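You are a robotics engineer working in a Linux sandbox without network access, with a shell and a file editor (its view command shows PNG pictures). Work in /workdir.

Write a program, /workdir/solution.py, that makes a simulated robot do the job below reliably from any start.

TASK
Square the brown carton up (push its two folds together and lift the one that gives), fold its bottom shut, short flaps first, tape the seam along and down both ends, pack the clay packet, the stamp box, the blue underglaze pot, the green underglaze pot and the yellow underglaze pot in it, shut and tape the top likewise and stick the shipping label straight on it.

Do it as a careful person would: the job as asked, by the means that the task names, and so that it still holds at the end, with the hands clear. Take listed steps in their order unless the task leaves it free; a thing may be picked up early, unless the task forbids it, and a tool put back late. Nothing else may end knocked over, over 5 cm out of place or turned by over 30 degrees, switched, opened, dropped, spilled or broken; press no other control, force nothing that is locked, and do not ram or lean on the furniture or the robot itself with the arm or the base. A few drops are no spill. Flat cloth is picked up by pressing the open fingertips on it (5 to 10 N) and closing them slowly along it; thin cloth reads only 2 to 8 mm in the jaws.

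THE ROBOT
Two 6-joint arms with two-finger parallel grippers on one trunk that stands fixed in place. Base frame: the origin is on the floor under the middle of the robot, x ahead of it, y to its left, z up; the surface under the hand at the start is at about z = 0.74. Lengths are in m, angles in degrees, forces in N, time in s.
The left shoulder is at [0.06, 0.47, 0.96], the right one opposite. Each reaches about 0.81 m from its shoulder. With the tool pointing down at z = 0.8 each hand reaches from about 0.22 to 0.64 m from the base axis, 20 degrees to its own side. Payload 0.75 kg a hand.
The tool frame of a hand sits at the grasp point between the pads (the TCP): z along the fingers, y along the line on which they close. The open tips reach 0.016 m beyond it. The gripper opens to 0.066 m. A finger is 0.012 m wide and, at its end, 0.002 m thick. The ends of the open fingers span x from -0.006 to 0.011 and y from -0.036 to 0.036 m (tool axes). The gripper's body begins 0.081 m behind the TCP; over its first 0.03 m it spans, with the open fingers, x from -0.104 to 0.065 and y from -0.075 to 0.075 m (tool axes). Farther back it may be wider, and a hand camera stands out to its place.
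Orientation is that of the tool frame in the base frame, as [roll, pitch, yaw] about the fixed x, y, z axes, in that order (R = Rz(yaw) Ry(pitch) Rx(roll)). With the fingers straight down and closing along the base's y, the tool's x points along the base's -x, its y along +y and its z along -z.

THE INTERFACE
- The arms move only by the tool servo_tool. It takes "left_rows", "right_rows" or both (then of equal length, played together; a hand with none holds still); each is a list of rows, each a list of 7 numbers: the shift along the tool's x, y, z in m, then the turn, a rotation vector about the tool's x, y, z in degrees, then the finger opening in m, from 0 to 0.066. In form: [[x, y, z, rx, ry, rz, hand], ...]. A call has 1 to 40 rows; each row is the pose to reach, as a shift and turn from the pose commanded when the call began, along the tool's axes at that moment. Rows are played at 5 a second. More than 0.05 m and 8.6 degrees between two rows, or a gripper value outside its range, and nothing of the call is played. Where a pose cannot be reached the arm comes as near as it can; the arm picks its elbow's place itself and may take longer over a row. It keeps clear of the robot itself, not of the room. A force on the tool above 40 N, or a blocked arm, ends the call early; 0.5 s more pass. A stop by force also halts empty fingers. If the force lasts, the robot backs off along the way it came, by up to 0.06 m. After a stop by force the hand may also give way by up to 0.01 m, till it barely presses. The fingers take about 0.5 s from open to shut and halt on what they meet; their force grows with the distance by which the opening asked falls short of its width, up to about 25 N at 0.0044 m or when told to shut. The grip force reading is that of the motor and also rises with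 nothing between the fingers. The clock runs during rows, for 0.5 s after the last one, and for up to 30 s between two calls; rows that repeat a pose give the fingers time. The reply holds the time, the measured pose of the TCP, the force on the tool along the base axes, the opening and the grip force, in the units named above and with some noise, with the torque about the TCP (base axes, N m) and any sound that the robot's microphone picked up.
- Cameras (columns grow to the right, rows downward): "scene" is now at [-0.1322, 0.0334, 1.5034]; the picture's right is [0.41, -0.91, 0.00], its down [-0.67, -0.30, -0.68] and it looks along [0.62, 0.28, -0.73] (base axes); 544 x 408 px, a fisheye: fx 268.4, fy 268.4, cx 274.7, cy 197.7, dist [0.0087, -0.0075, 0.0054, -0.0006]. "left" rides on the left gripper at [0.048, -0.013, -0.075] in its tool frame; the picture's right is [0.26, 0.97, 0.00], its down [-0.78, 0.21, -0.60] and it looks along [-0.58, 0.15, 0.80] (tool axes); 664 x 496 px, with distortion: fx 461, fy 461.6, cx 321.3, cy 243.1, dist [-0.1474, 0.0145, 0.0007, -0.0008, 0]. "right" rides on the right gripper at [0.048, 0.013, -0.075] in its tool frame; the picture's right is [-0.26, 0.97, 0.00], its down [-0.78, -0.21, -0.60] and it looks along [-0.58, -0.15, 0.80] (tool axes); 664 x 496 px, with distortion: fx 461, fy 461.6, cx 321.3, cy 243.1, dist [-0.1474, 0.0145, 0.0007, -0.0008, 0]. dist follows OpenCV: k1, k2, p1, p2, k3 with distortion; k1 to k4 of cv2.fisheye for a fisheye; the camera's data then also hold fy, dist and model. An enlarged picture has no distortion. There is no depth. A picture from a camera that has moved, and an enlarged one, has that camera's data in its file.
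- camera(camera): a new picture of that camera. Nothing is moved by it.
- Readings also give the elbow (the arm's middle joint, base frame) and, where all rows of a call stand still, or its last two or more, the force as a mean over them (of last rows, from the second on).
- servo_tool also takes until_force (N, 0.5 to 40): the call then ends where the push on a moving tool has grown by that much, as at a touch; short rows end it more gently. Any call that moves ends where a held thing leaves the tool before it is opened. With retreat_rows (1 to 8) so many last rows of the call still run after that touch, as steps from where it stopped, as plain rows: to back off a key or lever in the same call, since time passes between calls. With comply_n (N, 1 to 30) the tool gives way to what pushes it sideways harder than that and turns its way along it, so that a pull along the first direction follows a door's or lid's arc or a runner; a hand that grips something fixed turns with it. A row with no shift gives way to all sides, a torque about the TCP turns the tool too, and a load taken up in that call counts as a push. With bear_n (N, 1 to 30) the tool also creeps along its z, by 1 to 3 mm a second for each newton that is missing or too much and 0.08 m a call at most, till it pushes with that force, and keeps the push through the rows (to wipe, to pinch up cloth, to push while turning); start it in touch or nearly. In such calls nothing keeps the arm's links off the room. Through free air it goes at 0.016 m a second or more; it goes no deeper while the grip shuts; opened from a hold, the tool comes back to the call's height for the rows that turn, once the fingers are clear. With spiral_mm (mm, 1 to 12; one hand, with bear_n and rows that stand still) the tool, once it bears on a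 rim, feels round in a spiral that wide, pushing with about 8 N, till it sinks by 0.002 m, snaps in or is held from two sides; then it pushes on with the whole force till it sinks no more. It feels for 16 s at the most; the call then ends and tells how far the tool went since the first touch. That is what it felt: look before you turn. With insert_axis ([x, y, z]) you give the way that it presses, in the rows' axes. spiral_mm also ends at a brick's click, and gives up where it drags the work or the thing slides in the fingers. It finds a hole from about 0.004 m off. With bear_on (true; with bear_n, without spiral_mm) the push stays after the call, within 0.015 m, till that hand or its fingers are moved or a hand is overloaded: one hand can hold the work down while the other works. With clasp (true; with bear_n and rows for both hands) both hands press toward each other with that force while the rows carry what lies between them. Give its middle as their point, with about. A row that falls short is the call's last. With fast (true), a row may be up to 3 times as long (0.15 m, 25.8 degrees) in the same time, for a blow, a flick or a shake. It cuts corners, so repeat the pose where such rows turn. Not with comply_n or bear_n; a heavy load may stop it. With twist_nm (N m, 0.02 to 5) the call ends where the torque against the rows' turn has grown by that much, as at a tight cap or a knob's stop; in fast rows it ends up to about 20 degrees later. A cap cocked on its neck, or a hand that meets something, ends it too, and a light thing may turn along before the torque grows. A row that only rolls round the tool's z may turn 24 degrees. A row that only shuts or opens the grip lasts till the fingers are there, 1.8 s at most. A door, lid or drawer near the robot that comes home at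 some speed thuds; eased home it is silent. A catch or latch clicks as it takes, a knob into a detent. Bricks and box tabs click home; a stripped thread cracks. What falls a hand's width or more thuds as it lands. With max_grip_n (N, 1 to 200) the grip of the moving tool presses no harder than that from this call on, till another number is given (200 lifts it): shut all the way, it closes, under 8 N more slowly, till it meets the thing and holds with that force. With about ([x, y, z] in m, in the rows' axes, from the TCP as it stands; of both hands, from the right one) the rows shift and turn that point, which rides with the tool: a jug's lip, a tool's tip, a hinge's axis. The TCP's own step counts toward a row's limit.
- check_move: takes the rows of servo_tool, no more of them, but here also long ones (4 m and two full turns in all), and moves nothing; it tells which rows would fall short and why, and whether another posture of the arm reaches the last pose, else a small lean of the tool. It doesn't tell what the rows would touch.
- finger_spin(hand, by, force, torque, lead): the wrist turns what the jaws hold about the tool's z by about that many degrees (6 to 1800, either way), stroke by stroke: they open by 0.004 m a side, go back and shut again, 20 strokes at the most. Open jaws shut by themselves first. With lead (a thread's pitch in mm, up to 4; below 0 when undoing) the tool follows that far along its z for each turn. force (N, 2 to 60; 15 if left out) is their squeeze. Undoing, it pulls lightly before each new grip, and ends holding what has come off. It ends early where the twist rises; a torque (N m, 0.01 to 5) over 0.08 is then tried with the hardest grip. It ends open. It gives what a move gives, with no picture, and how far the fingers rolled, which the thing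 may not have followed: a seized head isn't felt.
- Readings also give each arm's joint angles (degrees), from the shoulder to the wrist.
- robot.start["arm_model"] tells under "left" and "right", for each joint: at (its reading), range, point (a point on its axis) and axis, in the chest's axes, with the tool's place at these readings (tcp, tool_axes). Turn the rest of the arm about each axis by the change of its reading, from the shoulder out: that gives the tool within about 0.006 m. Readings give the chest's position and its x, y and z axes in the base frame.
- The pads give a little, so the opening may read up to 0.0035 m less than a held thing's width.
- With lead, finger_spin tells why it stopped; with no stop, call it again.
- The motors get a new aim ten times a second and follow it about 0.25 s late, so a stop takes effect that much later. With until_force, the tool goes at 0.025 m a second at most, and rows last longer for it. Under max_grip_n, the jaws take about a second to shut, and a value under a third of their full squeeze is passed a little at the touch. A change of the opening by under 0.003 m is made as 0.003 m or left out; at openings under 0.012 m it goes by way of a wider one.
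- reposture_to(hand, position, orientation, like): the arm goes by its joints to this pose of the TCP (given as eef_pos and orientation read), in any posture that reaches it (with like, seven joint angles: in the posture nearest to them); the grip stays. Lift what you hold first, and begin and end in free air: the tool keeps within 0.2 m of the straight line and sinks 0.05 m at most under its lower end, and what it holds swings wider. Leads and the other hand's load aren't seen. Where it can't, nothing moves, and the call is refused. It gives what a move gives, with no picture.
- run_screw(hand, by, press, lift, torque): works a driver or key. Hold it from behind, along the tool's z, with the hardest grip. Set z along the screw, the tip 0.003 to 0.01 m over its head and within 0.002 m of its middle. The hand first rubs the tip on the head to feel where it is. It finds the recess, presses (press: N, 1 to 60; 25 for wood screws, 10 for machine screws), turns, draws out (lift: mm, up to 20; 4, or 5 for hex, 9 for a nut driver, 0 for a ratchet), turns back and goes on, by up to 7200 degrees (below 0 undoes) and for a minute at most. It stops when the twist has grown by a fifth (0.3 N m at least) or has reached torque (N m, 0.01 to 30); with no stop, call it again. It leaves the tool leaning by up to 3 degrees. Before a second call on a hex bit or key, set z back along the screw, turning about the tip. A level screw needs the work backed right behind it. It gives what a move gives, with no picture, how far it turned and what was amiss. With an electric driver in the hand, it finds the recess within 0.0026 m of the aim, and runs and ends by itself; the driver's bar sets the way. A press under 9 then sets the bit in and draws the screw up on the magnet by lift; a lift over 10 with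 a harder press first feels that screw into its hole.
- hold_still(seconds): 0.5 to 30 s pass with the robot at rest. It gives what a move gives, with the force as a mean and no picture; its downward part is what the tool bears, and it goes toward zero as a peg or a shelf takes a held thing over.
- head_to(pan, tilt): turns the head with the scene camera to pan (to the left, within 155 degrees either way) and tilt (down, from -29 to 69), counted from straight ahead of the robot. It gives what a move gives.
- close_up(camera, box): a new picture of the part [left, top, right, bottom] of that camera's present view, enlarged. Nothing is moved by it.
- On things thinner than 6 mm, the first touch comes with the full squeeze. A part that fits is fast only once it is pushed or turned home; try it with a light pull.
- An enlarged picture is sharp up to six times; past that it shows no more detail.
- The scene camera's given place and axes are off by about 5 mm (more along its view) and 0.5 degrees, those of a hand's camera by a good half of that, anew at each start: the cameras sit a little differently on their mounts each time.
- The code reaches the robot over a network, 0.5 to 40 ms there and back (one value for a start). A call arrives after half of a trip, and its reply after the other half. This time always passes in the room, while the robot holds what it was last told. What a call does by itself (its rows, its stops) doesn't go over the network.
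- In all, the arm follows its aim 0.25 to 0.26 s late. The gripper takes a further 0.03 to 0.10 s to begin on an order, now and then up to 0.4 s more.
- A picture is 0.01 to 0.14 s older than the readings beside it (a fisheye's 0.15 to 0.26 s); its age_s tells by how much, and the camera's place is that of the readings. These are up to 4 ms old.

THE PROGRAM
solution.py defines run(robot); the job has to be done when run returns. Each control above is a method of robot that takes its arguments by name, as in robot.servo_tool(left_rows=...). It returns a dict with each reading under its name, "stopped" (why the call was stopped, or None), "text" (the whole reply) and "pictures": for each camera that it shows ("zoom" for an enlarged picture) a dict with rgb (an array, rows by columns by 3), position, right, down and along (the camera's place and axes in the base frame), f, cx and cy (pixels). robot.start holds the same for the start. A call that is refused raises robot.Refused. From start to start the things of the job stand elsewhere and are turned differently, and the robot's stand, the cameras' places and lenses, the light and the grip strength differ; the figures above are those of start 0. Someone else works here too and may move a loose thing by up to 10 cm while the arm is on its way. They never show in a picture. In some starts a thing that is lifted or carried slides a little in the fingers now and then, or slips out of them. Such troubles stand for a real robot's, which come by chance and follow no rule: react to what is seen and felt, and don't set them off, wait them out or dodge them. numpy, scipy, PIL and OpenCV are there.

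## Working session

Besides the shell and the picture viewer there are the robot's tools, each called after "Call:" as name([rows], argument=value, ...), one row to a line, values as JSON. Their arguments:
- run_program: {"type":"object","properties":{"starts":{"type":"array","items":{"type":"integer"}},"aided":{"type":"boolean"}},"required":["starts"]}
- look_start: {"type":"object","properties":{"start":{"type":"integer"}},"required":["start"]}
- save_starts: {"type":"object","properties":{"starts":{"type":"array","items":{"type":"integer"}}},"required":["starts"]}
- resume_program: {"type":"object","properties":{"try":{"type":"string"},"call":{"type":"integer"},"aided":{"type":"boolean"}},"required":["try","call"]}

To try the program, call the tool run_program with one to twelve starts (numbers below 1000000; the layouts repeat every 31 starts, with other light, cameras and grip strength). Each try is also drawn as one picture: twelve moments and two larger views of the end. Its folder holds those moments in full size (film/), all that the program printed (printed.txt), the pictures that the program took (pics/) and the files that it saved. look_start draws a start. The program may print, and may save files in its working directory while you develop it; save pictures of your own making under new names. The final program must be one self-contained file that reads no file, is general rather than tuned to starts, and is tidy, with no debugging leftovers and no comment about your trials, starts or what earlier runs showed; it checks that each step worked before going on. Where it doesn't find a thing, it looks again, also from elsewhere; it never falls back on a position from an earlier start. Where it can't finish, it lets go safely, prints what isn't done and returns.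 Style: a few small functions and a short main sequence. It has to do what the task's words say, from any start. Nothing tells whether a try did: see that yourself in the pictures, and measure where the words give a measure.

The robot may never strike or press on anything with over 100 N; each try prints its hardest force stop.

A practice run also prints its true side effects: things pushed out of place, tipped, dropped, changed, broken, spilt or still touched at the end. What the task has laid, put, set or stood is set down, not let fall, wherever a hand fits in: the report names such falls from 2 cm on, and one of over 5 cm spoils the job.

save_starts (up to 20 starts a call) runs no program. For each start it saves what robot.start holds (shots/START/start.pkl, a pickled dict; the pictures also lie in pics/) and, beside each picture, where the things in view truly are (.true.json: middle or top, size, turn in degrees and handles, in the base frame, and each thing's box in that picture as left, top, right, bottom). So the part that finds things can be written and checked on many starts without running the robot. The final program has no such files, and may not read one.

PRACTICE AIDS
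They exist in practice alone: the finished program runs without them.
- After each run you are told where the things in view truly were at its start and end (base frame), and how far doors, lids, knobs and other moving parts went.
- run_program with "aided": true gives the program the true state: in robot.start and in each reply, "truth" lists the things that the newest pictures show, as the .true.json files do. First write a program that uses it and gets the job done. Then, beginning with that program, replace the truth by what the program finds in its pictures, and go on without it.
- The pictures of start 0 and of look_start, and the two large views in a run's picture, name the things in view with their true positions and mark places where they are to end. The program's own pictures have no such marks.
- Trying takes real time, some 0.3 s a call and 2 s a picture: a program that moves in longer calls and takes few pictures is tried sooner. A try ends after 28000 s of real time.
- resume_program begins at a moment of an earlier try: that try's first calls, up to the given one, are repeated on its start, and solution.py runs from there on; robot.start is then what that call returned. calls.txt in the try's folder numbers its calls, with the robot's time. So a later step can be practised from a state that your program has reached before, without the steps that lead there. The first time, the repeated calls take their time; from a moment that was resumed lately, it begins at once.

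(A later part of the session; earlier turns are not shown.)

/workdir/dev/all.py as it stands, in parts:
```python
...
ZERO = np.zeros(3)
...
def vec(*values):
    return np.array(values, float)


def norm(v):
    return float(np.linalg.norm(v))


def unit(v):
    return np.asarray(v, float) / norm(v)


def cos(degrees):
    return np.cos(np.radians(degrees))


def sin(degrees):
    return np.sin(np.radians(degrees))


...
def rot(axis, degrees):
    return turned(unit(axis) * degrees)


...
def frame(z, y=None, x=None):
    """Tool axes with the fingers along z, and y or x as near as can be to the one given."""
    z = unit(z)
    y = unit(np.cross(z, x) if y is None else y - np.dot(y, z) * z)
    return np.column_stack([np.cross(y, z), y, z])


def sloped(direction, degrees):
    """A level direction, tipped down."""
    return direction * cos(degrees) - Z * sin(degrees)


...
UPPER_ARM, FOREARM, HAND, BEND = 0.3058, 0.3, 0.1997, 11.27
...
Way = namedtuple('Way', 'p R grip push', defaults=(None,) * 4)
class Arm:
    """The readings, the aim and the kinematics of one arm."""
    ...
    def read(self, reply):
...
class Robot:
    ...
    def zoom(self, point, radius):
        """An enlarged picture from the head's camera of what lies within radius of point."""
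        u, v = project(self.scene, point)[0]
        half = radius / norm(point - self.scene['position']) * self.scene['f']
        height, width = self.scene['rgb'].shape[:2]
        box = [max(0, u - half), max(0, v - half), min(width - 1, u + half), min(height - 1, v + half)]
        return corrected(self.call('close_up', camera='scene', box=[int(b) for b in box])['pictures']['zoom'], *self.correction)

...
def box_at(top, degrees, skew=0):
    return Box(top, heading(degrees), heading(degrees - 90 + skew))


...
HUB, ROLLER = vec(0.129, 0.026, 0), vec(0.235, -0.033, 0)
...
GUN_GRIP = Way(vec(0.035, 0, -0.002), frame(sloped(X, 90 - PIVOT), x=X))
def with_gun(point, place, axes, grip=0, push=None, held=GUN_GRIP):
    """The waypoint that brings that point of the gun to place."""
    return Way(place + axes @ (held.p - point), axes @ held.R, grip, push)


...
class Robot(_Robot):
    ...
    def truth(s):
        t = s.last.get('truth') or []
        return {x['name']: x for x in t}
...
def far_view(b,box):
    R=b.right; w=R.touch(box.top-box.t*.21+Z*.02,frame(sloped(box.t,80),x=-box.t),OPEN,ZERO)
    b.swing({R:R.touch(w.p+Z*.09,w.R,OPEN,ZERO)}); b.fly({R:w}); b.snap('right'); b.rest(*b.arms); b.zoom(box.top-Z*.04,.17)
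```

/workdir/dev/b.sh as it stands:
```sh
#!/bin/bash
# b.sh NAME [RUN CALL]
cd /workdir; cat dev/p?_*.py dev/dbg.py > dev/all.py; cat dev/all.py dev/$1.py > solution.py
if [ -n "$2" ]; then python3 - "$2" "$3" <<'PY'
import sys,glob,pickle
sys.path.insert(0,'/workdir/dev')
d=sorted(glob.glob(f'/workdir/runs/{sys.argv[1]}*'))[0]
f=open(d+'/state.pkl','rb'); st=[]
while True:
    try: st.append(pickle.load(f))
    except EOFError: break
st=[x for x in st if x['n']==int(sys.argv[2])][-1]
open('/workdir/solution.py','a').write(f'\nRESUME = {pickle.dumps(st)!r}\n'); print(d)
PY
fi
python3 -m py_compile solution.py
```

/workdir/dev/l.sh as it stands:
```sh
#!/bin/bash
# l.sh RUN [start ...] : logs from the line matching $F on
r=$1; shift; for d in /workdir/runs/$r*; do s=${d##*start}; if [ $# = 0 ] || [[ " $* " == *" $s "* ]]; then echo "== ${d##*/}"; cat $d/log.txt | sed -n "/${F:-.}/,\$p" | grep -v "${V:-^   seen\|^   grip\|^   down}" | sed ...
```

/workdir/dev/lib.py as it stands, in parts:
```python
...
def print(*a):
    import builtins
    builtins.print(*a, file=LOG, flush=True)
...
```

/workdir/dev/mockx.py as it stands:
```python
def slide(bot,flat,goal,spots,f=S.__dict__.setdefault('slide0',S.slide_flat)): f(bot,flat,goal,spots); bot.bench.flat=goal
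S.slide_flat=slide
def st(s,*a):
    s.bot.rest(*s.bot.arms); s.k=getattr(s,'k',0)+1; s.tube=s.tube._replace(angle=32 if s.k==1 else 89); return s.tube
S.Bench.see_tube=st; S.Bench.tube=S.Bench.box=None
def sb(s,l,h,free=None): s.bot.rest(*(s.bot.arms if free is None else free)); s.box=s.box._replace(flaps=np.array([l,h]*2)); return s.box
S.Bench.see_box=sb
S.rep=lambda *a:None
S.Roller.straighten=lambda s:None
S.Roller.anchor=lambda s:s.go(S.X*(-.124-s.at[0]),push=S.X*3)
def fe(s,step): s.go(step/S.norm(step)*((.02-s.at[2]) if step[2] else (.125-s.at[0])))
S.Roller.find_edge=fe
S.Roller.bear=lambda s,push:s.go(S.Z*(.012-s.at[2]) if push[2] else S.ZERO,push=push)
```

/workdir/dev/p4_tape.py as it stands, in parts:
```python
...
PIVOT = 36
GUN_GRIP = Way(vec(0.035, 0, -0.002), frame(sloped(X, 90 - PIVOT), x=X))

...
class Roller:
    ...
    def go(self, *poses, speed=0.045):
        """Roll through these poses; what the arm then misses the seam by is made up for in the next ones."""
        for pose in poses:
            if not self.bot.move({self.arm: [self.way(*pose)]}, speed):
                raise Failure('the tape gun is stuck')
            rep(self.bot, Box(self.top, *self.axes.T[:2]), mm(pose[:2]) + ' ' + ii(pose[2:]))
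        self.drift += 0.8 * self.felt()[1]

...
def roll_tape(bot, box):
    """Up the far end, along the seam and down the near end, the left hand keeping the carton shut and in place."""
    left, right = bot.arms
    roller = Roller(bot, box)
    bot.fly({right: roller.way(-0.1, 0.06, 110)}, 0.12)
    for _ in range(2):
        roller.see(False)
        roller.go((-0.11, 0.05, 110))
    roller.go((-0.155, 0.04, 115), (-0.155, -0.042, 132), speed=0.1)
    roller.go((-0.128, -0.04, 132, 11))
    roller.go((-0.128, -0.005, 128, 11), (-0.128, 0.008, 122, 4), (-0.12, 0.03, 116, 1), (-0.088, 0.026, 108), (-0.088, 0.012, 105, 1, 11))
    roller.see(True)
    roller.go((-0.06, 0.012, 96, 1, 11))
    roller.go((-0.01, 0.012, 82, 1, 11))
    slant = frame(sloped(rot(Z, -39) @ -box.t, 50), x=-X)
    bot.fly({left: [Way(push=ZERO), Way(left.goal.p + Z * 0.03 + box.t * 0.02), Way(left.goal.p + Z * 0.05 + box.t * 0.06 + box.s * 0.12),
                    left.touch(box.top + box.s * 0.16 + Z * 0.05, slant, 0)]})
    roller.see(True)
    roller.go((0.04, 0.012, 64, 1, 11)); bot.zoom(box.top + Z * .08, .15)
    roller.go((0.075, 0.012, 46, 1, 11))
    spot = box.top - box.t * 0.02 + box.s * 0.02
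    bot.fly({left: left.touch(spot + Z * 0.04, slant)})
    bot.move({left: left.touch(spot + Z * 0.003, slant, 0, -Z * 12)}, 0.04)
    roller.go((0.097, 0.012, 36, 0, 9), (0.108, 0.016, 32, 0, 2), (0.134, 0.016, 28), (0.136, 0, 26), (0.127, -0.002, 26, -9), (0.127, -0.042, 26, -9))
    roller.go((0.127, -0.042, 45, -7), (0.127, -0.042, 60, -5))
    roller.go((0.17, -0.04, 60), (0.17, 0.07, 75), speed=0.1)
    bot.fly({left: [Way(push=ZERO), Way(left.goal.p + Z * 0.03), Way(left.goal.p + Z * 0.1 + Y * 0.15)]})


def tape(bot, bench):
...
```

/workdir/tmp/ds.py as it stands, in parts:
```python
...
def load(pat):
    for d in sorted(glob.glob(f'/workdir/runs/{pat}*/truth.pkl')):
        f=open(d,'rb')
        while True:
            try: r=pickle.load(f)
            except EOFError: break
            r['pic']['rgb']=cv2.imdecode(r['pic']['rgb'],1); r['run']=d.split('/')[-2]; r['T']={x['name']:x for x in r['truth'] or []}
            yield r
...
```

```bash
cd /workdir && cat dev/p5_items.py; cat dev/mock.py; cat tmp/gs3.py
```

```text
# ---------------------------------------------------------------- the goods

CARRY_HEIGHT, PARKED = TABLE + 0.14, 0.345

# The way of each just over the carton's floor (along the seam, across it); it pushes the one before to the end wall.
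# The flat goods lie at the ends, so that the short flaps have room to fold in.
PACKING = {'stamp box': [(-0.042, 0.004)], 'clay packet': [(0.028, 0.004), (-0.028, 0.004), (0.05, 0.004)],
           'yellow pot': [(-0.018, 0.004), (0.034, 0.004), (-0.016, 0.004), (-0.016, 0.047)],
           'blue pot': [(-0.004, -0.025), (-0.016, -0.047)], 'green pot': [(0.02, 0.001)]}


# Points on the outside of the open hand (tool axes): the fingers, the rail and the two cameras.
HAND_POINTS = np.array([(x, y * side, z) for side in (1, -1) for x, y, z in (
    (0, 0.036, 0.016), (0, 0.046, -0.012), (0, 0.056, -0.04), (0.02, 0.075, -0.07), (-0.02, 0.075, -0.07), (0.065, 0.025, -0.063), (-0.104, 0.025, -0.096))])

# How a hand takes one of the goods: its closing line turned from the good's width, its lean about that line, and its roll.
Grasp = namedtuple('Grasp', 'arm twist lean roll')


def grasp_way(grasp, name, place, grip=None):
    toward = azimuth(place.p - grasp.arm.shoulder)
    closing = heading(toward + 90 + wrap(place.yaw + grasp.twist - toward - 90, 180))
    R = rot(closing, grasp.lean) @ rot(np.cross(Z, closing), grasp.roll) @ frame(-Z, closing)
    return Way(level(place.p, TABLE + GOODS[name].grasp), R, grip)


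def within_reach(arm, way):
    return arm.reaches(way) and arm.reaches(way._replace(p=level(way.p, CARRY_HEIGHT)))


def choose_grasp(bench, name, arms):
    """The most upright grasp that is within reach and keeps clear of the neighbours."""
    place, blocks, pot = bench.goods[name], bench.blocks(name), name.endswith('pot')

    def awkwardness(g):
        return abs(g.lean) + 3 * abs(g.roll) + (0 if pot else 1.5 * abs(g.twist)) + 35 * arms.index(g.arm)

    options = product(arms, range(-90, 90, 15) if pot else range(-16, 17, 8), range(-40, 41, 5), [0] if pot else range(-16, 17, 4))
    best, lowest = None, np.inf
    for grasp in sorted(map(Grasp._make, options), key=awkwardness):
        if awkwardness(grasp) > lowest:
            break
        way = grasp_way(grasp, name, place)
        if within_reach(grasp.arm, way):
            cost = awkwardness(grasp) + 3000 * max(0, 0.012 - clearance(way.p + HAND_POINTS @ way.R.T, blocks)) + 2 * abs(way.R[0, 1])
            if cost < lowest:
                best, lowest = grasp, cost
    if best is None:
        raise Failure(f'the {name} is out of reach')
    return best


def travel(bot, arm, way, height):
    """Up to that height, and on it to over way."""
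    if arm.goal.p[2] < height - 0.005:
        bot.fly({arm: arm.touch(level(arm.goal.p, height) + arm.goal.R @ Z * TIP, arm.goal.R)})
    bot.swing({arm: way._replace(p=level(way.p, height))})


def holds(arm, name):
    return -0.008 < arm.width - GOODS[name].width < 0.005


def try_pick(bot, bench, name, grasp, height):
    """Look at the good from close by, take it and lift it."""
    arm, kind, place = grasp.arm, GOODS[name], bench.goods[name]
    way = grasp_way(grasp, name, place, OPEN)
    travel(bot, arm, way, height)
    bot.fly({arm: Way(way.p - way.R @ vec(-0.012, 0, 0.04) + Z * abs(way.R[2, 0]) * 0.03)})
    seen = fit_good(bot.picture(arm), name, [place], 0.02, 10)
    log('   seen', name, grasp[1:], seen and (mm(seen.p - place.p), round(seen.yaw - place.yaw), round(seen.score, 2)))
    if not seen:
        return False
    way = Way(level(seen.p, way.p[2]), rot(Z, seen.yaw - place.yaw) @ way.R)
    bot.fly({arm: way._replace(p=way.p - way.R @ Z * 0.04)}, 0.1)
    if not bot.move({arm: way}, 0.06) or norm(arm.p - way.p) > 0.009:
        log('   off', arm)
        return False
    bot.move({arm: [Way(grip=0)] * 6}, max_grip_n=18)
    log('   grip', name, arm.width)
    if not holds(arm, name):
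        return False
    arm.hold(kind.weight, ZERO, ZERO)
    drawn = way.p - way.R @ Z * 0.04
    return bot.move({arm: [Way(drawn), Way(level(drawn, height))]}, 0.12) and holds(arm, name)


def let_go(bot, arm, opening, height):
    arm.hold(0, ZERO, ZERO)
    bot.move({arm: [Way(grip=opening)] * 3}, max_grip_n=200)
    bot.fly({arm: arm.touch(level(arm.goal.p, height) + arm.goal.R @ Z * TIP, arm.goal.R, None, ZERO)}, 0.12)


def pick(bot, bench, name, arms, height):
    for _ in range(4):
        grasp = choose_grasp(bench, name, arms)
        if try_pick(bot, bench, name, grasp, height):
            return grasp
        let_go(bot, grasp.arm, OPEN, height)
        bot.rest(grasp.arm)
        bench.see_good(name)
    raise Failure(f'the {name} cannot be picked up')


def set_down(bot, arm, name, point, height):
    for _ in range(3):
        if bot.move({arm: Way(point - Z * 0.002)}, 0.04, until_force=14) or arm.p[2] < point[2] + 0.013:
            break
    log('   down', arm)
    let_go(bot, arm, GOODS[name].width + 0.008, height)


def parking_spots(bench):
    """Along the near edge, to the left of where the carton will be handled."""
    for y in (0.54, 0.45, 0.36):
        near = max(0.275, bench.near + (0.035 if y < bench.left + 0.04 else -0.08))
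        far = bench.near + (0.25 if y < bench.left + 0.12 else 0.19 if y < bench.left + 0.2 else 0.13)
        yield from (vec(x, y, TABLE) for x in np.arange(near, far, 0.01))


def handover_spots(bench):
    """Beside the flat carton, the nearest to the left arm first."""
    spots = [vec(x, y, TABLE) for x in np.arange(bench.near + 0.05, 0.56, 0.02) for y in np.arange(-0.14, 0.16, 0.02)]
    flat = Block(bench.flat.p, bench.flat.yaw, 0.38, 0.26, 0.01)
    return sorted((p for p in spots if clearance(p, [flat]) > 0.05), key=lambda p: norm(p - bench.bot.left.shoulder))


def choose_spot(bench, name, grasp, held):
    """A free spot, and the waypoint that stands the good on it."""
    arm, kind, blocks = grasp.arm, GOODS[name], bench.blocks(name)
    room = np.array([(x * 0.053, y * (kind.length / 2 + 0.015), 0.01) for x, y in product(np.linspace(-1, 1, 7), repeat=2)])
    upright = rot(held[:, 1] * (1, 1, 0), grasp.lean) @ frame(-Z, held[:, 1])
    parking = product((90, -90, 0, 180), parking_spots(bench)) if arm.sign > 0 else []
    nearer = ((azimuth(held[:, 1]) + turn, spot) for spot in handover_spots(bench) for turn in (0, 20, -20, 40, -40))
    for yaw, spot in chain(parking, nearer):
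        way = Way(level(spot, TABLE + kind.grasp), rot(Z, yaw - azimuth(held[:, 1])) @ upright)
        if within_reach(arm, way) and clearance(spot + room @ rot(Z, -yaw), blocks) > 0:
            return Place(spot, yaw), way
    raise Failure(f'there is no room for the {name}')


def shift(bot, bench, name):
    """Carry one of the goods to a parking spot, or with the right hand to where the left one reaches it."""
    grasp = pick(bot, bench, name, bot.arms, CARRY_HEIGHT)
    arm = grasp.arm
    place, way = choose_spot(bench, name, grasp, arm.goal.R)
    travel(bot, arm, way, CARRY_HEIGHT)
    bot.fly({arm: Way(way.p + Z * 0.02)}, 0.1)
    set_down(bot, arm, name, way.p, CARRY_HEIGHT)
    bench.goods[name] = place
    if place.p[1] < PARKED:
        bot.rest(arm)
        bench.see_good(name)


def clear_the_table(bot, bench):
    """Stand the goods aside, the nearest to the left arm first."""
    for _ in range(12):
        waiting = [name for name, place in bench.goods.items() if place.p[1] < PARKED]
        if not waiting:
            return
        shift(bot, bench, min(waiting, key=lambda name: norm(bench.goods[name].p - bot.left.shoulder)))
    raise Failure('the goods cannot be stood aside')


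def pack(bot, bench, name, box):
    left, height = bot.left, box.top[2] + 0.12
    bench.see_good(name)
    pick(bot, bench, name, [left], height)
    path = [level(box.top + box.t * t + box.s * s, TABLE + 0.01 + GOODS[name].grasp) for t, s in PACKING[name]]
    travel(bot, left, Way(path[0], frame(-Z, x=-box.s if PACKING[name][0][1] > 0 else box.s)), height)
    bot.fly({left: Way(path[0] + Z * 0.07)}, 0.12)
    bot.move({left: [Way(point + Z * 0.02) for point in path]}, 0.05)
    log('   in', left)
    set_down(bot, left, name, path[-1], height)
    del bench.goods[name]


def pack_all(bot, bench):
    pinch_short_flaps(bot, [bot.right], bench.see_box(-58, -50), 50)
    for name in PACKING:
        pack(bot, bench, name, bench.see_box(-58, -50, free=()))
    let_go_of_short_flaps(bot, [bot.right], bench.box, 50)
# kinematic dry run of solution.py with layouts as perception: mock.py STARTS [q]
import sys,os,pickle,runpy,numpy as np,importlib.util,time
from scipy.spatial.transform import Rotation as Ro
os.chdir('/workdir/tmp'); spec=importlib.util.spec_from_file_location('sol','/workdir/solution.py'); S=importlib.util.module_from_spec(spec); spec.loader.exec_module(S); g=S.__dict__
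Ls=pickle.load(open('layouts.pkl','rb'))
class Api:
    def __init__(s,n):
        s.start=pickle.load(open(f'/workdir/shots/{n}/start.pkl','rb')); s.t=0
        s.k={k:g['Arm'](k,s.start) for k in('left','right')}
        s.c={k:(a.p,a.R) for k,a in s.k.items()}; s.w={k:.066 for k in s.k}
        if g.get('RESUME'):
            st=pickle.loads(g['RESUME'])
            for k in s.k: s.c[k]=st[k]['command']; s.k[k].q=st[k]['q']
    def reply(s):
        r=dict(stopped=None,text='',pictures={})
        for k,(p,R) in s.c.items():
            q=s.k[k].solve(p,R,s.k[k].q); s.k[k].q=s.k[k].q if q is None else q
            r.update({k+'_eef_pos':p,k+'_orientation':Ro.from_matrix(R).as_euler('xyz',degrees=True),k+'_contact_force':np.zeros(3),k+'_width':s.w[k],k+'_joint angles':np.insert(s.k[k].q,2,0)})
        return r
    def servo_tool(s,**kw):
        for k in s.k:
            rows=kw.get(k+'_rows')
            if rows:
                assert len(rows)<=40,len(rows); a=np.array([[0]*7]+rows,float); assert a[1:,6].min()>=0 and a[:,6].max()<=.066
                assert np.linalg.norm(np.diff(a[:,:3],axis=0),axis=1).max()<=.05
                Q=Ro.from_rotvec(a[:,3:6],degrees=True); m=np.degrees((Q[:-1].inv()*Q[1:]).magnitude()).max(); assert m<=8.6,m
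                p,R=s.c[k]; lo=999; fast=0
                for row,Qi in zip(a[1:],Q[1:]):
                    q=s.k[k].solve(p+R@row[:3],R@Qi.as_matrix(),s.k[k].q)
                    if q is not None: fast=max(fast,abs(q-s.k[k].q).max()); s.k[k].q=q; lo=min(lo,abs(q[4]))
                if fast>25: g['log']('   ! wrist',k,'min q5',round(lo),'step',round(fast),where())
                s.c[k]=(p+R@a[-1,:3],R@Q[-1].as_matrix()); s.w[k]=a[-1,6]; n=len(rows)
        s.t+=n/5+.5
        return s.reply()
    def __getattr__(s,n): return lambda **kw:s.reply()
def where():
    import traceback; return [(f.name,f.lineno) for f in traceback.extract_stack() if 'solution' in f.filename and f.name not in('run','main','play','move','call','fly','swing','<genexpr>')]
def patch(l):
    P=lambda v:S.Place(*v)
    def init(s,bot):
        s.bot=bot; bot.rest(*bot.arms); s.near,s.left=l['table']; s.label=P(l['label']); s.flat=P(l['flat']); s.goods={k:P(v) for k,v in l['goods'].items()}; s.gun=P(l['gun'] or (S.vec(.564,-.617,.769),-2))
    S.Bench.__init__=init; S.Bench.see_good=lambda s,n,*a:s.goods[n]; S.Bench.see_flat=lambda s:s.flat; S.Bench.see_gun=lambda s:s.gun
    S.Robot.zoom=S.Robot.picture=S.Robot.look=S.Robot.snap=lambda *a:None
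    S.fit_good=lambda pic,name,gs,*a:gs[0]; S.holds=lambda *a:True; S.Arm.trim=lambda s:None; S.Arm.compensate0=getattr(S.Arm,'compensate0',S.Arm.compensate)
    def comp(s,way): s.compensate0(way); return way.p,way.R
    S.Arm.compensate=comp
    if os.path.exists('/workdir/dev/mockx.py'): exec(open('/workdir/dev/mockx.py').read(),dict(S=S,l=l,np=np))
for n in (range(31) if sys.argv[1]=='all' else eval(sys.argv[1]+',')):
    patch(Ls[n]); S.LOG=None; api=Api(n); g['run'](api); S.LOG and S.LOG.close()
    t=open('log.txt').read().split('\n'); pat=tuple(os.environ.get('G','').split('|')) if os.environ.get('G') else ()
    print(n,f'{api.t:.0f}s',*[l for l in t if l.startswith(('   !','FAIL')+pat) or (len(sys.argv)>2 and l[:1].isdigit())],sep='\n' if len(sys.argv)>2 else ' ')
import glob,pickle
exec(''.join(open(f).read() for f in sorted(glob.glob('/workdir/dev/p?_*.py'))))
st=pickle.load(open('/workdir/shots/0/start.pkl','rb')); R=Arm('right',st)
def way(box,held,al,up,pitch,steer=0):
    t,s=box.t,box.s; x=-t*cos(pitch)-Z*sin(pitch)
    return with_gun(ROLLER,box.top+t*al+Z*up,rot(Z,steer)@frame(-s,x=x),0,ZERO,held)
poses=[(-.155,.04,112),(-.11,-.04,130),(-.11,.005,122),(-.09,.025,110),(0,.012,82),(.08,.012,46),(.11,.012,34),(.134,.012,30),(.11,-.045,27)]
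for x,y,az,z in [(.39,-.09,138,.931),(.39,-.09,138,.854),(.43,-.09,138,.931),(.39,-.11,140,.931),(.39,-.11,143,.931),(.43,-.12,140,.931),(.39,-.09,143,.931)]:
  for pv in (0,15):
    H=Way(GUN_GRIP.p+vec(-.014,0,-.004)*pv/15,rot(Y,-pv)@GUN_GRIP.R); box=box_at(vec(x,y,z),az)
    o=[]
    for p in poses:
        w=way(box,H,*p); o.append(round(1000*norm(w.p-w.R@Z*HAND-R.shoulder)))
    w=way(box,H,.134,.012,30,-8)
    print(x,y,az,z,pv,o,'steer',round(1000*norm(w.p-w.R@Z*HAND-R.shoulder)))
box=box_at(vec(.39,-.09,.931),138); H=GUN_GRIP
for p in poses:
    w=way(box,H,*p); q=R.solve(w.p,w.R); _,_,ax,pts=R.chain(q); c=box.top+box.t*p[0]+Z*p[1]
    J=np.cross(ax,c-pts); A=np.column_stack([box.t,box.s,Z]); C=A.T@J.T@np.diag(1/STIFFNESS)@J@A*1000
    print(p,q.round(),'C mm/N t',C[0].round(1),'z',C[2].round(1),'fric mm',(abs(J@A)*np.radians(FRICTION)[:,None]).sum(0).round(4)*1000)
```

```bash
cd /workdir && cat > tmp/gs4.py <<'E'
import glob,pickle
exec(''.join(open(f).read() for f in sorted(glob.glob('/workdir/dev/p?_*.py'))))
st=pickle.load(open('/workdir/shots/0/start.pkl','rb')); R=Arm('right',st)
def way(box,held,al,up,pitch,steer=0):
    t,s=box.t,box.s; x=-t*cos(pitch)-Z*sin(pitch)
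    return with_gun(ROLLER,box.top+t*al+Z*up,rot(Z,steer)@frame(-s,x=x),0,ZERO,held)
D=lambda w:round(1000*norm(w.p-w.R@Z*HAND-R.shoulder))
for x in (.39,.42):
 for z in (.931,.854):
  for pv in (0,18):
    H=Way(GUN_GRIP.p+vec(-.014,0,-.004)*pv/18,rot(Y,-pv)@GUN_GRIP.R)
    print('x',x,'z',z,'pv',pv)
    for y in (-.09,-.11,-.13):
      print('  ',y,*[ '%d:%d/%d/%d'%(az,*[max(D(way(box_at(vec(x,y,z),az),H,*p)) for p in ps) for ps in ([(-.128,-.04,132),(-.128,0,128)],[(-.128,0,118),(-.12,.03,110)],[(.134,.012,30),(.127,-.04,27)])]) for az in (134,138,142,146,150)])
E
python3 tmp/gs4.py; python3 - <<'E'
import pickle
L=pickle.load(open('/workdir/tmp/layouts.pkl','rb'))
for n in range(31):
    l=L[n]; print(n,[round(float(x),2) for x in l['table']],'label',l['label'][0][:2].round(2),round(l['label'][1]),'gun',l['gun'] and (l['gun'][0][:2].round(2),round(l['gun'][1])))
E
```

```text
x 0.39 z 0.931 pv 0
   -0.09 134:500/496/580 138:524/514/555 142:547/533/530 146:570/553/504 150:592/574/478
   -0.11 134:500/493/561 138:523/511/536 142:546/530/511 146:568/551/486 150:590/571/460
   -0.13 134:501/491/542 138:523/509/518 142:545/529/493 146:567/549/468 150:589/569/442
x 0.39 z 0.931 pv 18
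   -0.09 134:574/570/655 138:597/587/630 142:619/604/605 146:641/624/580 150:662/643/554
   -0.11 134:573/567/636 138:596/583/612 142:617/601/587 146:639/621/561 150:660/639/536
   -0.13 134:573/564/617 138:595/580/593 142:617/600/568 146:638/618/543 150:658/637/517
x 0.39 z 0.854 pv 0
   -0.09 134:475/459/562 138:499/481/537 142:525/503/510 146:549/525/484 150:573/546/457
   -0.11 134:474/457/543 138:499/479/517 142:524/501/491 146:548/522/464 150:572/544/438
   -0.13 134:475/456/523 138:500/478/498 142:524/500/472 146:548/521/445 150:571/541/418
x 0.39 z 0.854 pv 18
   -0.09 134:545/529/636 138:569/550/610 142:592/571/584 146:616/592/558 150:639/612/531
   -0.11 134:545/527/616 138:568/548/591 142:591/569/565 146:614/589/539 150:637/609/512
   -0.13 134:545/526/597 138:568/546/572 142:590/567/546 146:613/587/520 150:635/606/493
x 0.42 z 0.931 pv 0
   -0.09 134:528/520/578 138:551/538/552 142:575/559/526 146:598/580/500 150:620/601/474
   -0.11 134:528/518/559 138:551/537/533 142:574/557/508 146:596/578/482 150:618/598/455
   -0.13 134:528/516/540 138:551/536/514 142:573/556/489 146:595/576/463 150:617/596/437
x 0.42 z 0.931 pv 18
   -0.09 134:601/594/653 138:624/611/628 142:646/630/602 146:668/650/575 150:690/669/549
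   -0.11 134:600/591/634 138:623/608/609 142:645/628/583 146:667/647/557 150:688/666/530
   -0.13 134:601/588/615 138:623/607/590 142:644/626/564 146:665/645/538 150:686/663/512
x 0.42 z 0.854 pv 0
   -0.09 134:504/487/560 138:529/509/534 142:554/532/507 146:579/553/479 150:603/575/452
   -0.11 134:503/485/540 138:529/508/514 142:554/529/487 146:578/551/460 150:601/572/432
   -0.13 134:504/485/521 138:529/507/494 142:554/528/468 146:577/549/441 150:600/570/413
x 0.42 z 0.854 pv 18
   -0.09 134:574/557/634 138:598/578/608 142:621/599/581 146:645/620/553 150:668/640/526
   -0.11 134:573/555/614 138:597/576/588 142:620/596/561 146:644/617/534 150:666/637/506
   -0.13 134:573/553/594 138:596/574/569 142:620/595/542 146:643/614/515 150:665/634/487
0 [0.34, 0.34] label [0.69 0.2 ] -25 gun (array([ 0.51, -0.54]), 6)
1 [0.24, 0.34] label [0.56 0.17] -31 gun (array([ 0.41, -0.48]), 14)
2 [0.29, 0.29] label [0.62 0.2 ] -3 gun (array([ 0.51, -0.59]), 9)
3 [0.24, 0.34] label [0.63 0.1 ] 2 gun (array([ 0.44, -0.55]), 8)
4 [0.29, 0.34] label [0.64 0.14] 0 gun (array([ 0.44, -0.52]), 9)
5 [0.24, 0.39] label [0.57 0.18] -2 gun (array([ 0.36, -0.5 ]), -5)
6 [0.24, 0.29] label [0.59 0.1 ] 3 gun (array([ 0.4 , -0.54]), 11)
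7 [0.24, 0.39] label [0.59 0.27] 22 gun (array([ 0.4 , -0.44]), 0)
8 [0.24, 0.28] label [0.58 0.09] 0 gun (array([ 0.38, -0.57]), 9)
9 [0.24, 0.29] label [0.62 0.1 ] 8 gun (array([ 0.38, -0.56]), 11)
10 [0.22, 0.34] label [0.55 0.13] -26 gun (array([ 0.36, -0.49]), -15)
11 [0.24, 0.29] label [0.54 0.19] 5 gun (array([ 0.4 , -0.56]), -10)
12 [0.34, 0.24] label [0.58 0.  ] -1 gun None
13 [0.29, 0.39] label [0.68 0.18] -15 gun (array([ 0.48, -0.53]), 22)
14 [0.24, 0.34] label [0.6  0.17] -34 gun (array([ 0.36, -0.51]), -5)
15 [0.29, 0.29] label [0.62 0.13] -33 gun (array([ 0.41, -0.5 ]), 12)
16 [0.24, 0.24] label [0.58 0.04] 0 gun (array([ 0.39, -0.62]), 8)
17 [0.24, 0.29] label [0.6  0.14] 6 gun (array([ 0.35, -0.59]), 13)
18 [0.29, 0.24] label [0.63 0.09] 0 gun (array([ 0.4 , -0.65]), -1)
19 [0.24, 0.34] label [0.62 0.11] 24 gun (array([ 0.43, -0.57]), 14)
20 [0.22, 0.29] label [0.55 0.1 ] -2 gun (array([ 0.38, -0.63]), 26)
21 [0.24, 0.19] label [0.55 0.03] 4 gun (array([ 0.39, -0.65]), -13)
22 [0.24, 0.39] label [0.61 0.18] 11 gun (array([ 0.37, -0.48]), -10)
23 [0.24, 0.29] label [0.62 0.06] -2 gun (array([ 0.4 , -0.52]), -8)
24 [0.24, 0.39] label [0.58 0.15] 6 gun (array([ 0.4 , -0.51]), 11)
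25 [0.29, 0.34] label [0.66 0.11] -3 gun (array([ 0.45, -0.5 ]), -2)
26 [0.24, 0.34] label [0.59 0.22] -14 gun (array([ 0.36, -0.58]), 10)
27 [0.29, 0.34] label [0.64 0.14] 0 gun (array([ 0.43, -0.52]), 9)
28 [0.24, 0.24] label [0.61 0.08] -14 gun (array([ 0.41, -0.62]), 20)
29 [0.29, 0.39] label [0.65 0.25] 10 gun (array([ 0.49, -0.45]), -10)
30 [0.29, 0.39] label [0.64 0.19] 0 gun (array([ 0.43, -0.46]), 4)
```

```bash
cd /workdir
sed -i 's/GUN_GRIP = Way(vec(0.035, 0, -0.002)/GUN_GRIP = Way(vec(0.052, 0, -0.002)/' dev/p4_tape.py
cat > dev/e23.py <<'E'
def gp(b,box,k):
    g=b.truth().get('red tape gun'); A=np.column_stack([box.t,box.s,Z]); R=b.right
    if not g: return
    h=np.array(g['handles'][0]); d=unit(np.array(g['centre'])-h); e=d@R.R
    rep0(b,box,k+' piv %d tw %d'%(round(54-np.degrees(np.arctan2(e[0],e[2]))),round(np.degrees(np.arcsin(e[1]))+11)))
rep0=rep
def main(b):
    global rep; rep=gp
    b.quiet=True; B=b.bench
    tape(b,B); far_view(b,B.box)
E
dev/b.sh e23 085_start7 175; python3 dev/mock.py 7 2>&1 | tail -3; ls runs | tail -3; cat runs/085_start7/calls.txt | sed -n 172,178p
```

```text
/workdir/runs/085_start7
    return cv2.GaussianBlur(picture['rgb'].astype(np.float32) / 255, (0, 0), 0.8)
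                            ~~~~~~~^^^^^^^
TypeError: 'NoneType' object is not subscriptable
092_start7
093_start7
094_start7
172 335.9 s servo_tool
173 338.0 s servo_tool
174 340.5 s servo_tool
175 340.5 s camera
176 340.6 s close_up
177 343.2 s servo_tool
178 344.3 s head_to
```

Call:
resume_program(try="085_start7", call=175, aided=true)

```text
start 7: the program ran to its end; ended at 451 s after 60 calls; force stops 0; side effects: none; picture: runs/095_start7/film.png
truly, at the start (base frame, m): brown carton middle [0.389, -0.075, 0.742], turned -76.0 degrees; clay packet middle [0.453, 0.282, 0.759], turned 64.0 degrees; brown carton inside top [0.341, -0.086, 0.818], turned -76.0 degrees; stamp box middle [0.468, 0.152, 0.756], turned 127.0 degrees; blue underglaze pot middle [0.366, 0.25, 0.763], turned 90.0 degrees; green underglaze pot middle [0.338, 0.158, 0.763], turned 139.0 degrees; yellow underglaze pot middle [0.325, 0.318, 0.763], turned -26.0 degrees; shipping label middle [0.59, 0.271, 0.815], turned -68.0 degrees; brown carton left bottom flap middle [0.294, -0.061, 0.748], turned to 0.0 degrees (shut 90.0, open 0.0); brown carton left wall middle [0.381, -0.04, 0.748], turned to 2.0 degrees (shut 90.0, open 0.0); brown carton front bottom flap middle [0.298, -0.097, 0.742], turned to 0.0 degrees (shut 90.0, open 0.0); brown carton left top flap middle [0.468, -0.019, 0.748], turned to 0.0 degrees (shut 90.0, open 0.0); brown carton back wall middle [0.424, -0.22, 0.751], turned to 178.0 degrees (shut 90.0, open 0.0); brown carton back bottom flap middle [0.333, -0.242, 0.751], turned to 0.0 degrees (shut 90.0, open 0.0); brown carton front top flap middle [0.48, -0.053, 0.742], turned to 0.0 degrees (shut 90.0, open 0.0); brown carton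 back top flap middle [0.515, -0.198, 0.751], turned to 0.0 degrees (shut 90.0, open 0.0)
truly, at the end (base frame, m): brown carton middle [0.345, -0.153, 0.871], turned -40.0 degrees; clay packet middle [0.272, 0.449, 0.759], turned 88.0 degrees; brown carton inside top [0.395, -0.095, 0.921], turned -40.0 degrees; stamp box middle [0.375, 0.449, 0.756], turned 88.0 degrees; blue underglaze pot middle [0.332, 0.538, 0.763], turned 90.0 degrees; green underglaze pot middle [0.394, 0.539, 0.763], turned 139.0 degrees; yellow underglaze pot middle [0.273, 0.539, 0.763], turned -26.0 degrees; shipping label middle [0.59, 0.271, 0.815], turned -68.0 degrees; middle mould piece middle [0.5, 0.578, 0.779], turned -85.0 degrees; red tape gun middle [0.498, -0.442, 0.769], turned -11.0 degrees; brown carton front bottom flap middle [0.37, -0.124, 0.927], turned to 90.4 degrees (shut 90.0, open 0.0); middle mould piece middle [0.435, 0.663, 0.779], turned -98.0 degrees; brown carton right bottom flap middle [0.455, -0.143, 0.919], turned to 96.3 degrees (shut 90.0, open 0.0); brown carton right wall middle [0.483, -0.169, 0.871], turned to 87.6 degrees (shut 90.0, open 0.0); pressure block middle [0.545, 0.665, 0.775], turned -86.0 degrees; brown carton front top flap middle [0.346, -0.153, 0.778], turned to 1.7 degrees (shut 90.0, open 0.0)
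truly, parts that move: brown carton left bottom flap turns from 90 (shut) to 0 (open) degrees: 0 at the start, 0 to 95.9 on the way, 94.7 at the end; brown carton left wall turns from 90 (shut) to 0 (open) degrees: 2 at the start, 2 to 88.4 on the way, 87.6 at the end; brown carton front bottom flap turns from 90 (shut) to 0 (open) degrees: 0 at the start, -15.3 to 90.5 on the way, 90.4 at the end; brown carton left top flap turns from 90 (shut) to 0 (open) degrees: 0 at the start, 0 to 0 on the way, -0 at the end; brown carton back wall turns from 90 (shut) to 0 (open) degrees: 178 at the start, 91.6 to 178 on the way, 92.4 at the end; brown carton back bottom flap turns from 90 (shut) to 0 (open) degrees: 0 at the start, -11.2 to 90.5 on the way, 90.5 at the end; brown carton front top flap turns from 90 (shut) to 0 (open) degrees: 0 at the start, -2.3 to 1.7 on the way, 1.7 at the end; brown carton back top flap turns from 90 (shut) to 0 (open) degrees: 0 at the start, 0 to 3.2 on the way, 1.2 at the end
```

```bash
cd /workdir && dev/l.sh 095; python3 dev/m.py 095 3 520 | tail -3; ls runs/095_start7/pics | tail -20
```

```text
== 095_start7
   gun 398,-441,769 1 0,0,0 -11
   gun grip R p449,-448,766 e0,2,-1 r0,0,0 f1,-1,4 w25 |
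   score 0.11 92,94,91,89
189 box 400,-91,927 140 skew -2 err 1,1 0,0 92,94,91,89 bb=88 fb=90 lb=96 rb=96
   gun score 0.7
191 seen -93,-2,45 held -13,0,-6 -1,1,-1
-110,50 110 piv 3 tw 2 true -108,15,51 be 111 read -109,5,50 w 217 l:111,-7,-60
   gun score 0.71
193 seen -104,17,51 held -15,2,1 -1,2,-2
-110,50 110 piv 3 tw 1 true -116,4,46 be 110 read -111,3,46 w 217 l:111,-7,-60
-155,40 115 piv 3 tw 1 true -162,-1,38 be 114 read -157,-1,38 w 217 l:111,-7,-60
-155,-42 132 piv 3 tw 2 true -158,4,-43 be 132 read -154,1,-45 w 217 l:111,-7,-60
   ! 197 tape>roll_tape>go heard: rip
-128,-40 132,11 piv 3 tw -5 true -126,0,-57 be 129 read -108,1,-42 w 230 l:111,-7,-60
   ! 198 tape>roll_tape>go heard: rip
-128,-5 128,11 piv 3 tw -7 true -125,1,-26 be 124 read -103,2,-5 w 235 l:111,-7,-60
-128,8 122,4 piv 3 tw -2 true -123,1,-2 be 121 read -110,1,8 w 225 l:111,-7,-60
-120,30 116,1 piv 4 tw 0 true -122,4,24 be 116 read -115,1,28 w 217 l:111,-7,-60
-88,26 108 piv 3 tw 0 true -95,-2,19 be 107 read -87,-2,23 w 217 l:111,-7,-60
   ! 202 tape>roll_tape>go heard: rip
-88,12 105,1,11 piv 3 tw 4 true -87,-4,11 be 106 read -91,-5,8 w 220 l:111,-7,-60
   gun score 0.66
   ray 2
203 seen -87,-4,12 held -13,4,-1 -1,3,-3
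   ! 204 tape>roll_tape>go heard: rip
-60,12 96,1,11 piv 3 tw 5 true -60,-1,10 be 98 read -62,-1,12 w 222 l:111,-7,-60
   ! 205 tape>roll_tape>go heard: rip, rip
-10,12 82,1,11 piv 3 tw 2 true -23,-5,9 be 81 read -10,-3,13 w 217 l:111,-7,-60
   gun score 0.63
   ray -2
207 seen -22,-5,12 held -14,1,-4 -3,4,0
   ! 208 tape>roll_tape>go heard: rip, rip
40,12 64,1,11 piv 2 tw -2 true 24,-5,9 be 62 read 41,-2,6 w 220 l:111,-7,-60
   ! 210 tape>roll_tape>go heard: rip
75,12 46,1,11 piv 1 tw -4 true 64,-8,8 be 44 read 82,-4,-2 w 225 l:111,-7,-60
97,12 36,0,9 piv -7 tw -4 true 91,-33,9 be 35 read 102,-1,-5 w 225 l:111,-13,-60
108,16 32,0,2 piv -6 tw 0 true 109,-29,12 be 34 read 110,-1,8 w 217 l:111,-13,-60
134,16 28 piv -7 tw 1 true 132,-31,17 be 29 read 132,-1,15 w 217 l:111,-13,-60
136,0 26 piv -7 tw 0 true 135,-31,2 be 27 read 135,-1,-1 w 217 l:111,-13,-60
127,-2 26,-9 piv -15 tw 3 true 125,-51,3 be 26 read 113,2,2 w 225 l:111,-13,-60
127,-42 26,-9 piv -22 tw -5 true 95,-68,10 be 16 read 78,7,-16 w 227 l:110,-14,-60
127,-42 45,-7 piv -24 tw -7 true 87,-82,12 be 32 read 84,-1,-25 w 235 l:110,-14,-60
   ! 220 tape>roll_tape>go heard: snap
127,-42 60,-5 piv -34 tw -3 true 108,-108,14 be 55 read 90,-1,-30 w 225 l:110,-14,-60
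170,-40 60 piv -30 tw 1 true 190,-104,-8 be 64 read 169,-8,-40 w 220 l:110,-14,-60
170,70 75 piv -27 tw 1 true 180,-96,95 be 78 read 170,-7,65 w 220 l:110,-14,-60
/workdir/runs/095_start7 12
218_scene.json
218_scene.png
219_zoom.json
219_zoom.png
229_zoom.json
229_zoom.png
231_zoom.json
231_zoom.png
233_zoom.json
233_zoom.png
244_zoom.json
244_zoom.png
248_zoom.json
248_zoom.png
250_zoom.json
250_zoom.png
275_right.json
275_right.png
279_zoom.json
279_zoom.png
```

```bash
cd /workdir && python3 - <<'E'
s=open('dev/p4_tape.py').read()
s=s.replace("slant = frame(sloped(rot(Z, -39) @ -box.t, 50), x=-X)","slant = frame(sloped(rot(Z, -54) @ -box.t, 48), x=-X)")
s=s.replace("""    roller.go((0.075, 0.012, 46, 1, 11))
    spot = box.top - box.t * 0.02 + box.s * 0.02
""","""    roller.go((0.075, 0.012, 46, 1, 11), (0.097, 0.012, 36, 0, 9))
    spot = box.top - box.t * 0.03 + box.s * 0.03
""")
s=s.replace("-Z * 12)}, 0.04)\n    roller.go((0.097, 0.012, 36, 0, 9), (0.108","-Z * 15)}, 0.04); bot.zoom(box.top + Z * .08, .15)\n    roller.go((0.108")
s=s.replace("roller.go((0.04, 0.012, 64, 1, 11)); bot.zoom(box.top + Z * .08, .15)","roller.go((0.04, 0.012, 64, 1, 11))")
open('dev/p4_tape.py','w').write(s)
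E
dev/b.sh e23 095_start7 189
```

```text
/workdir/runs/095_start7
```

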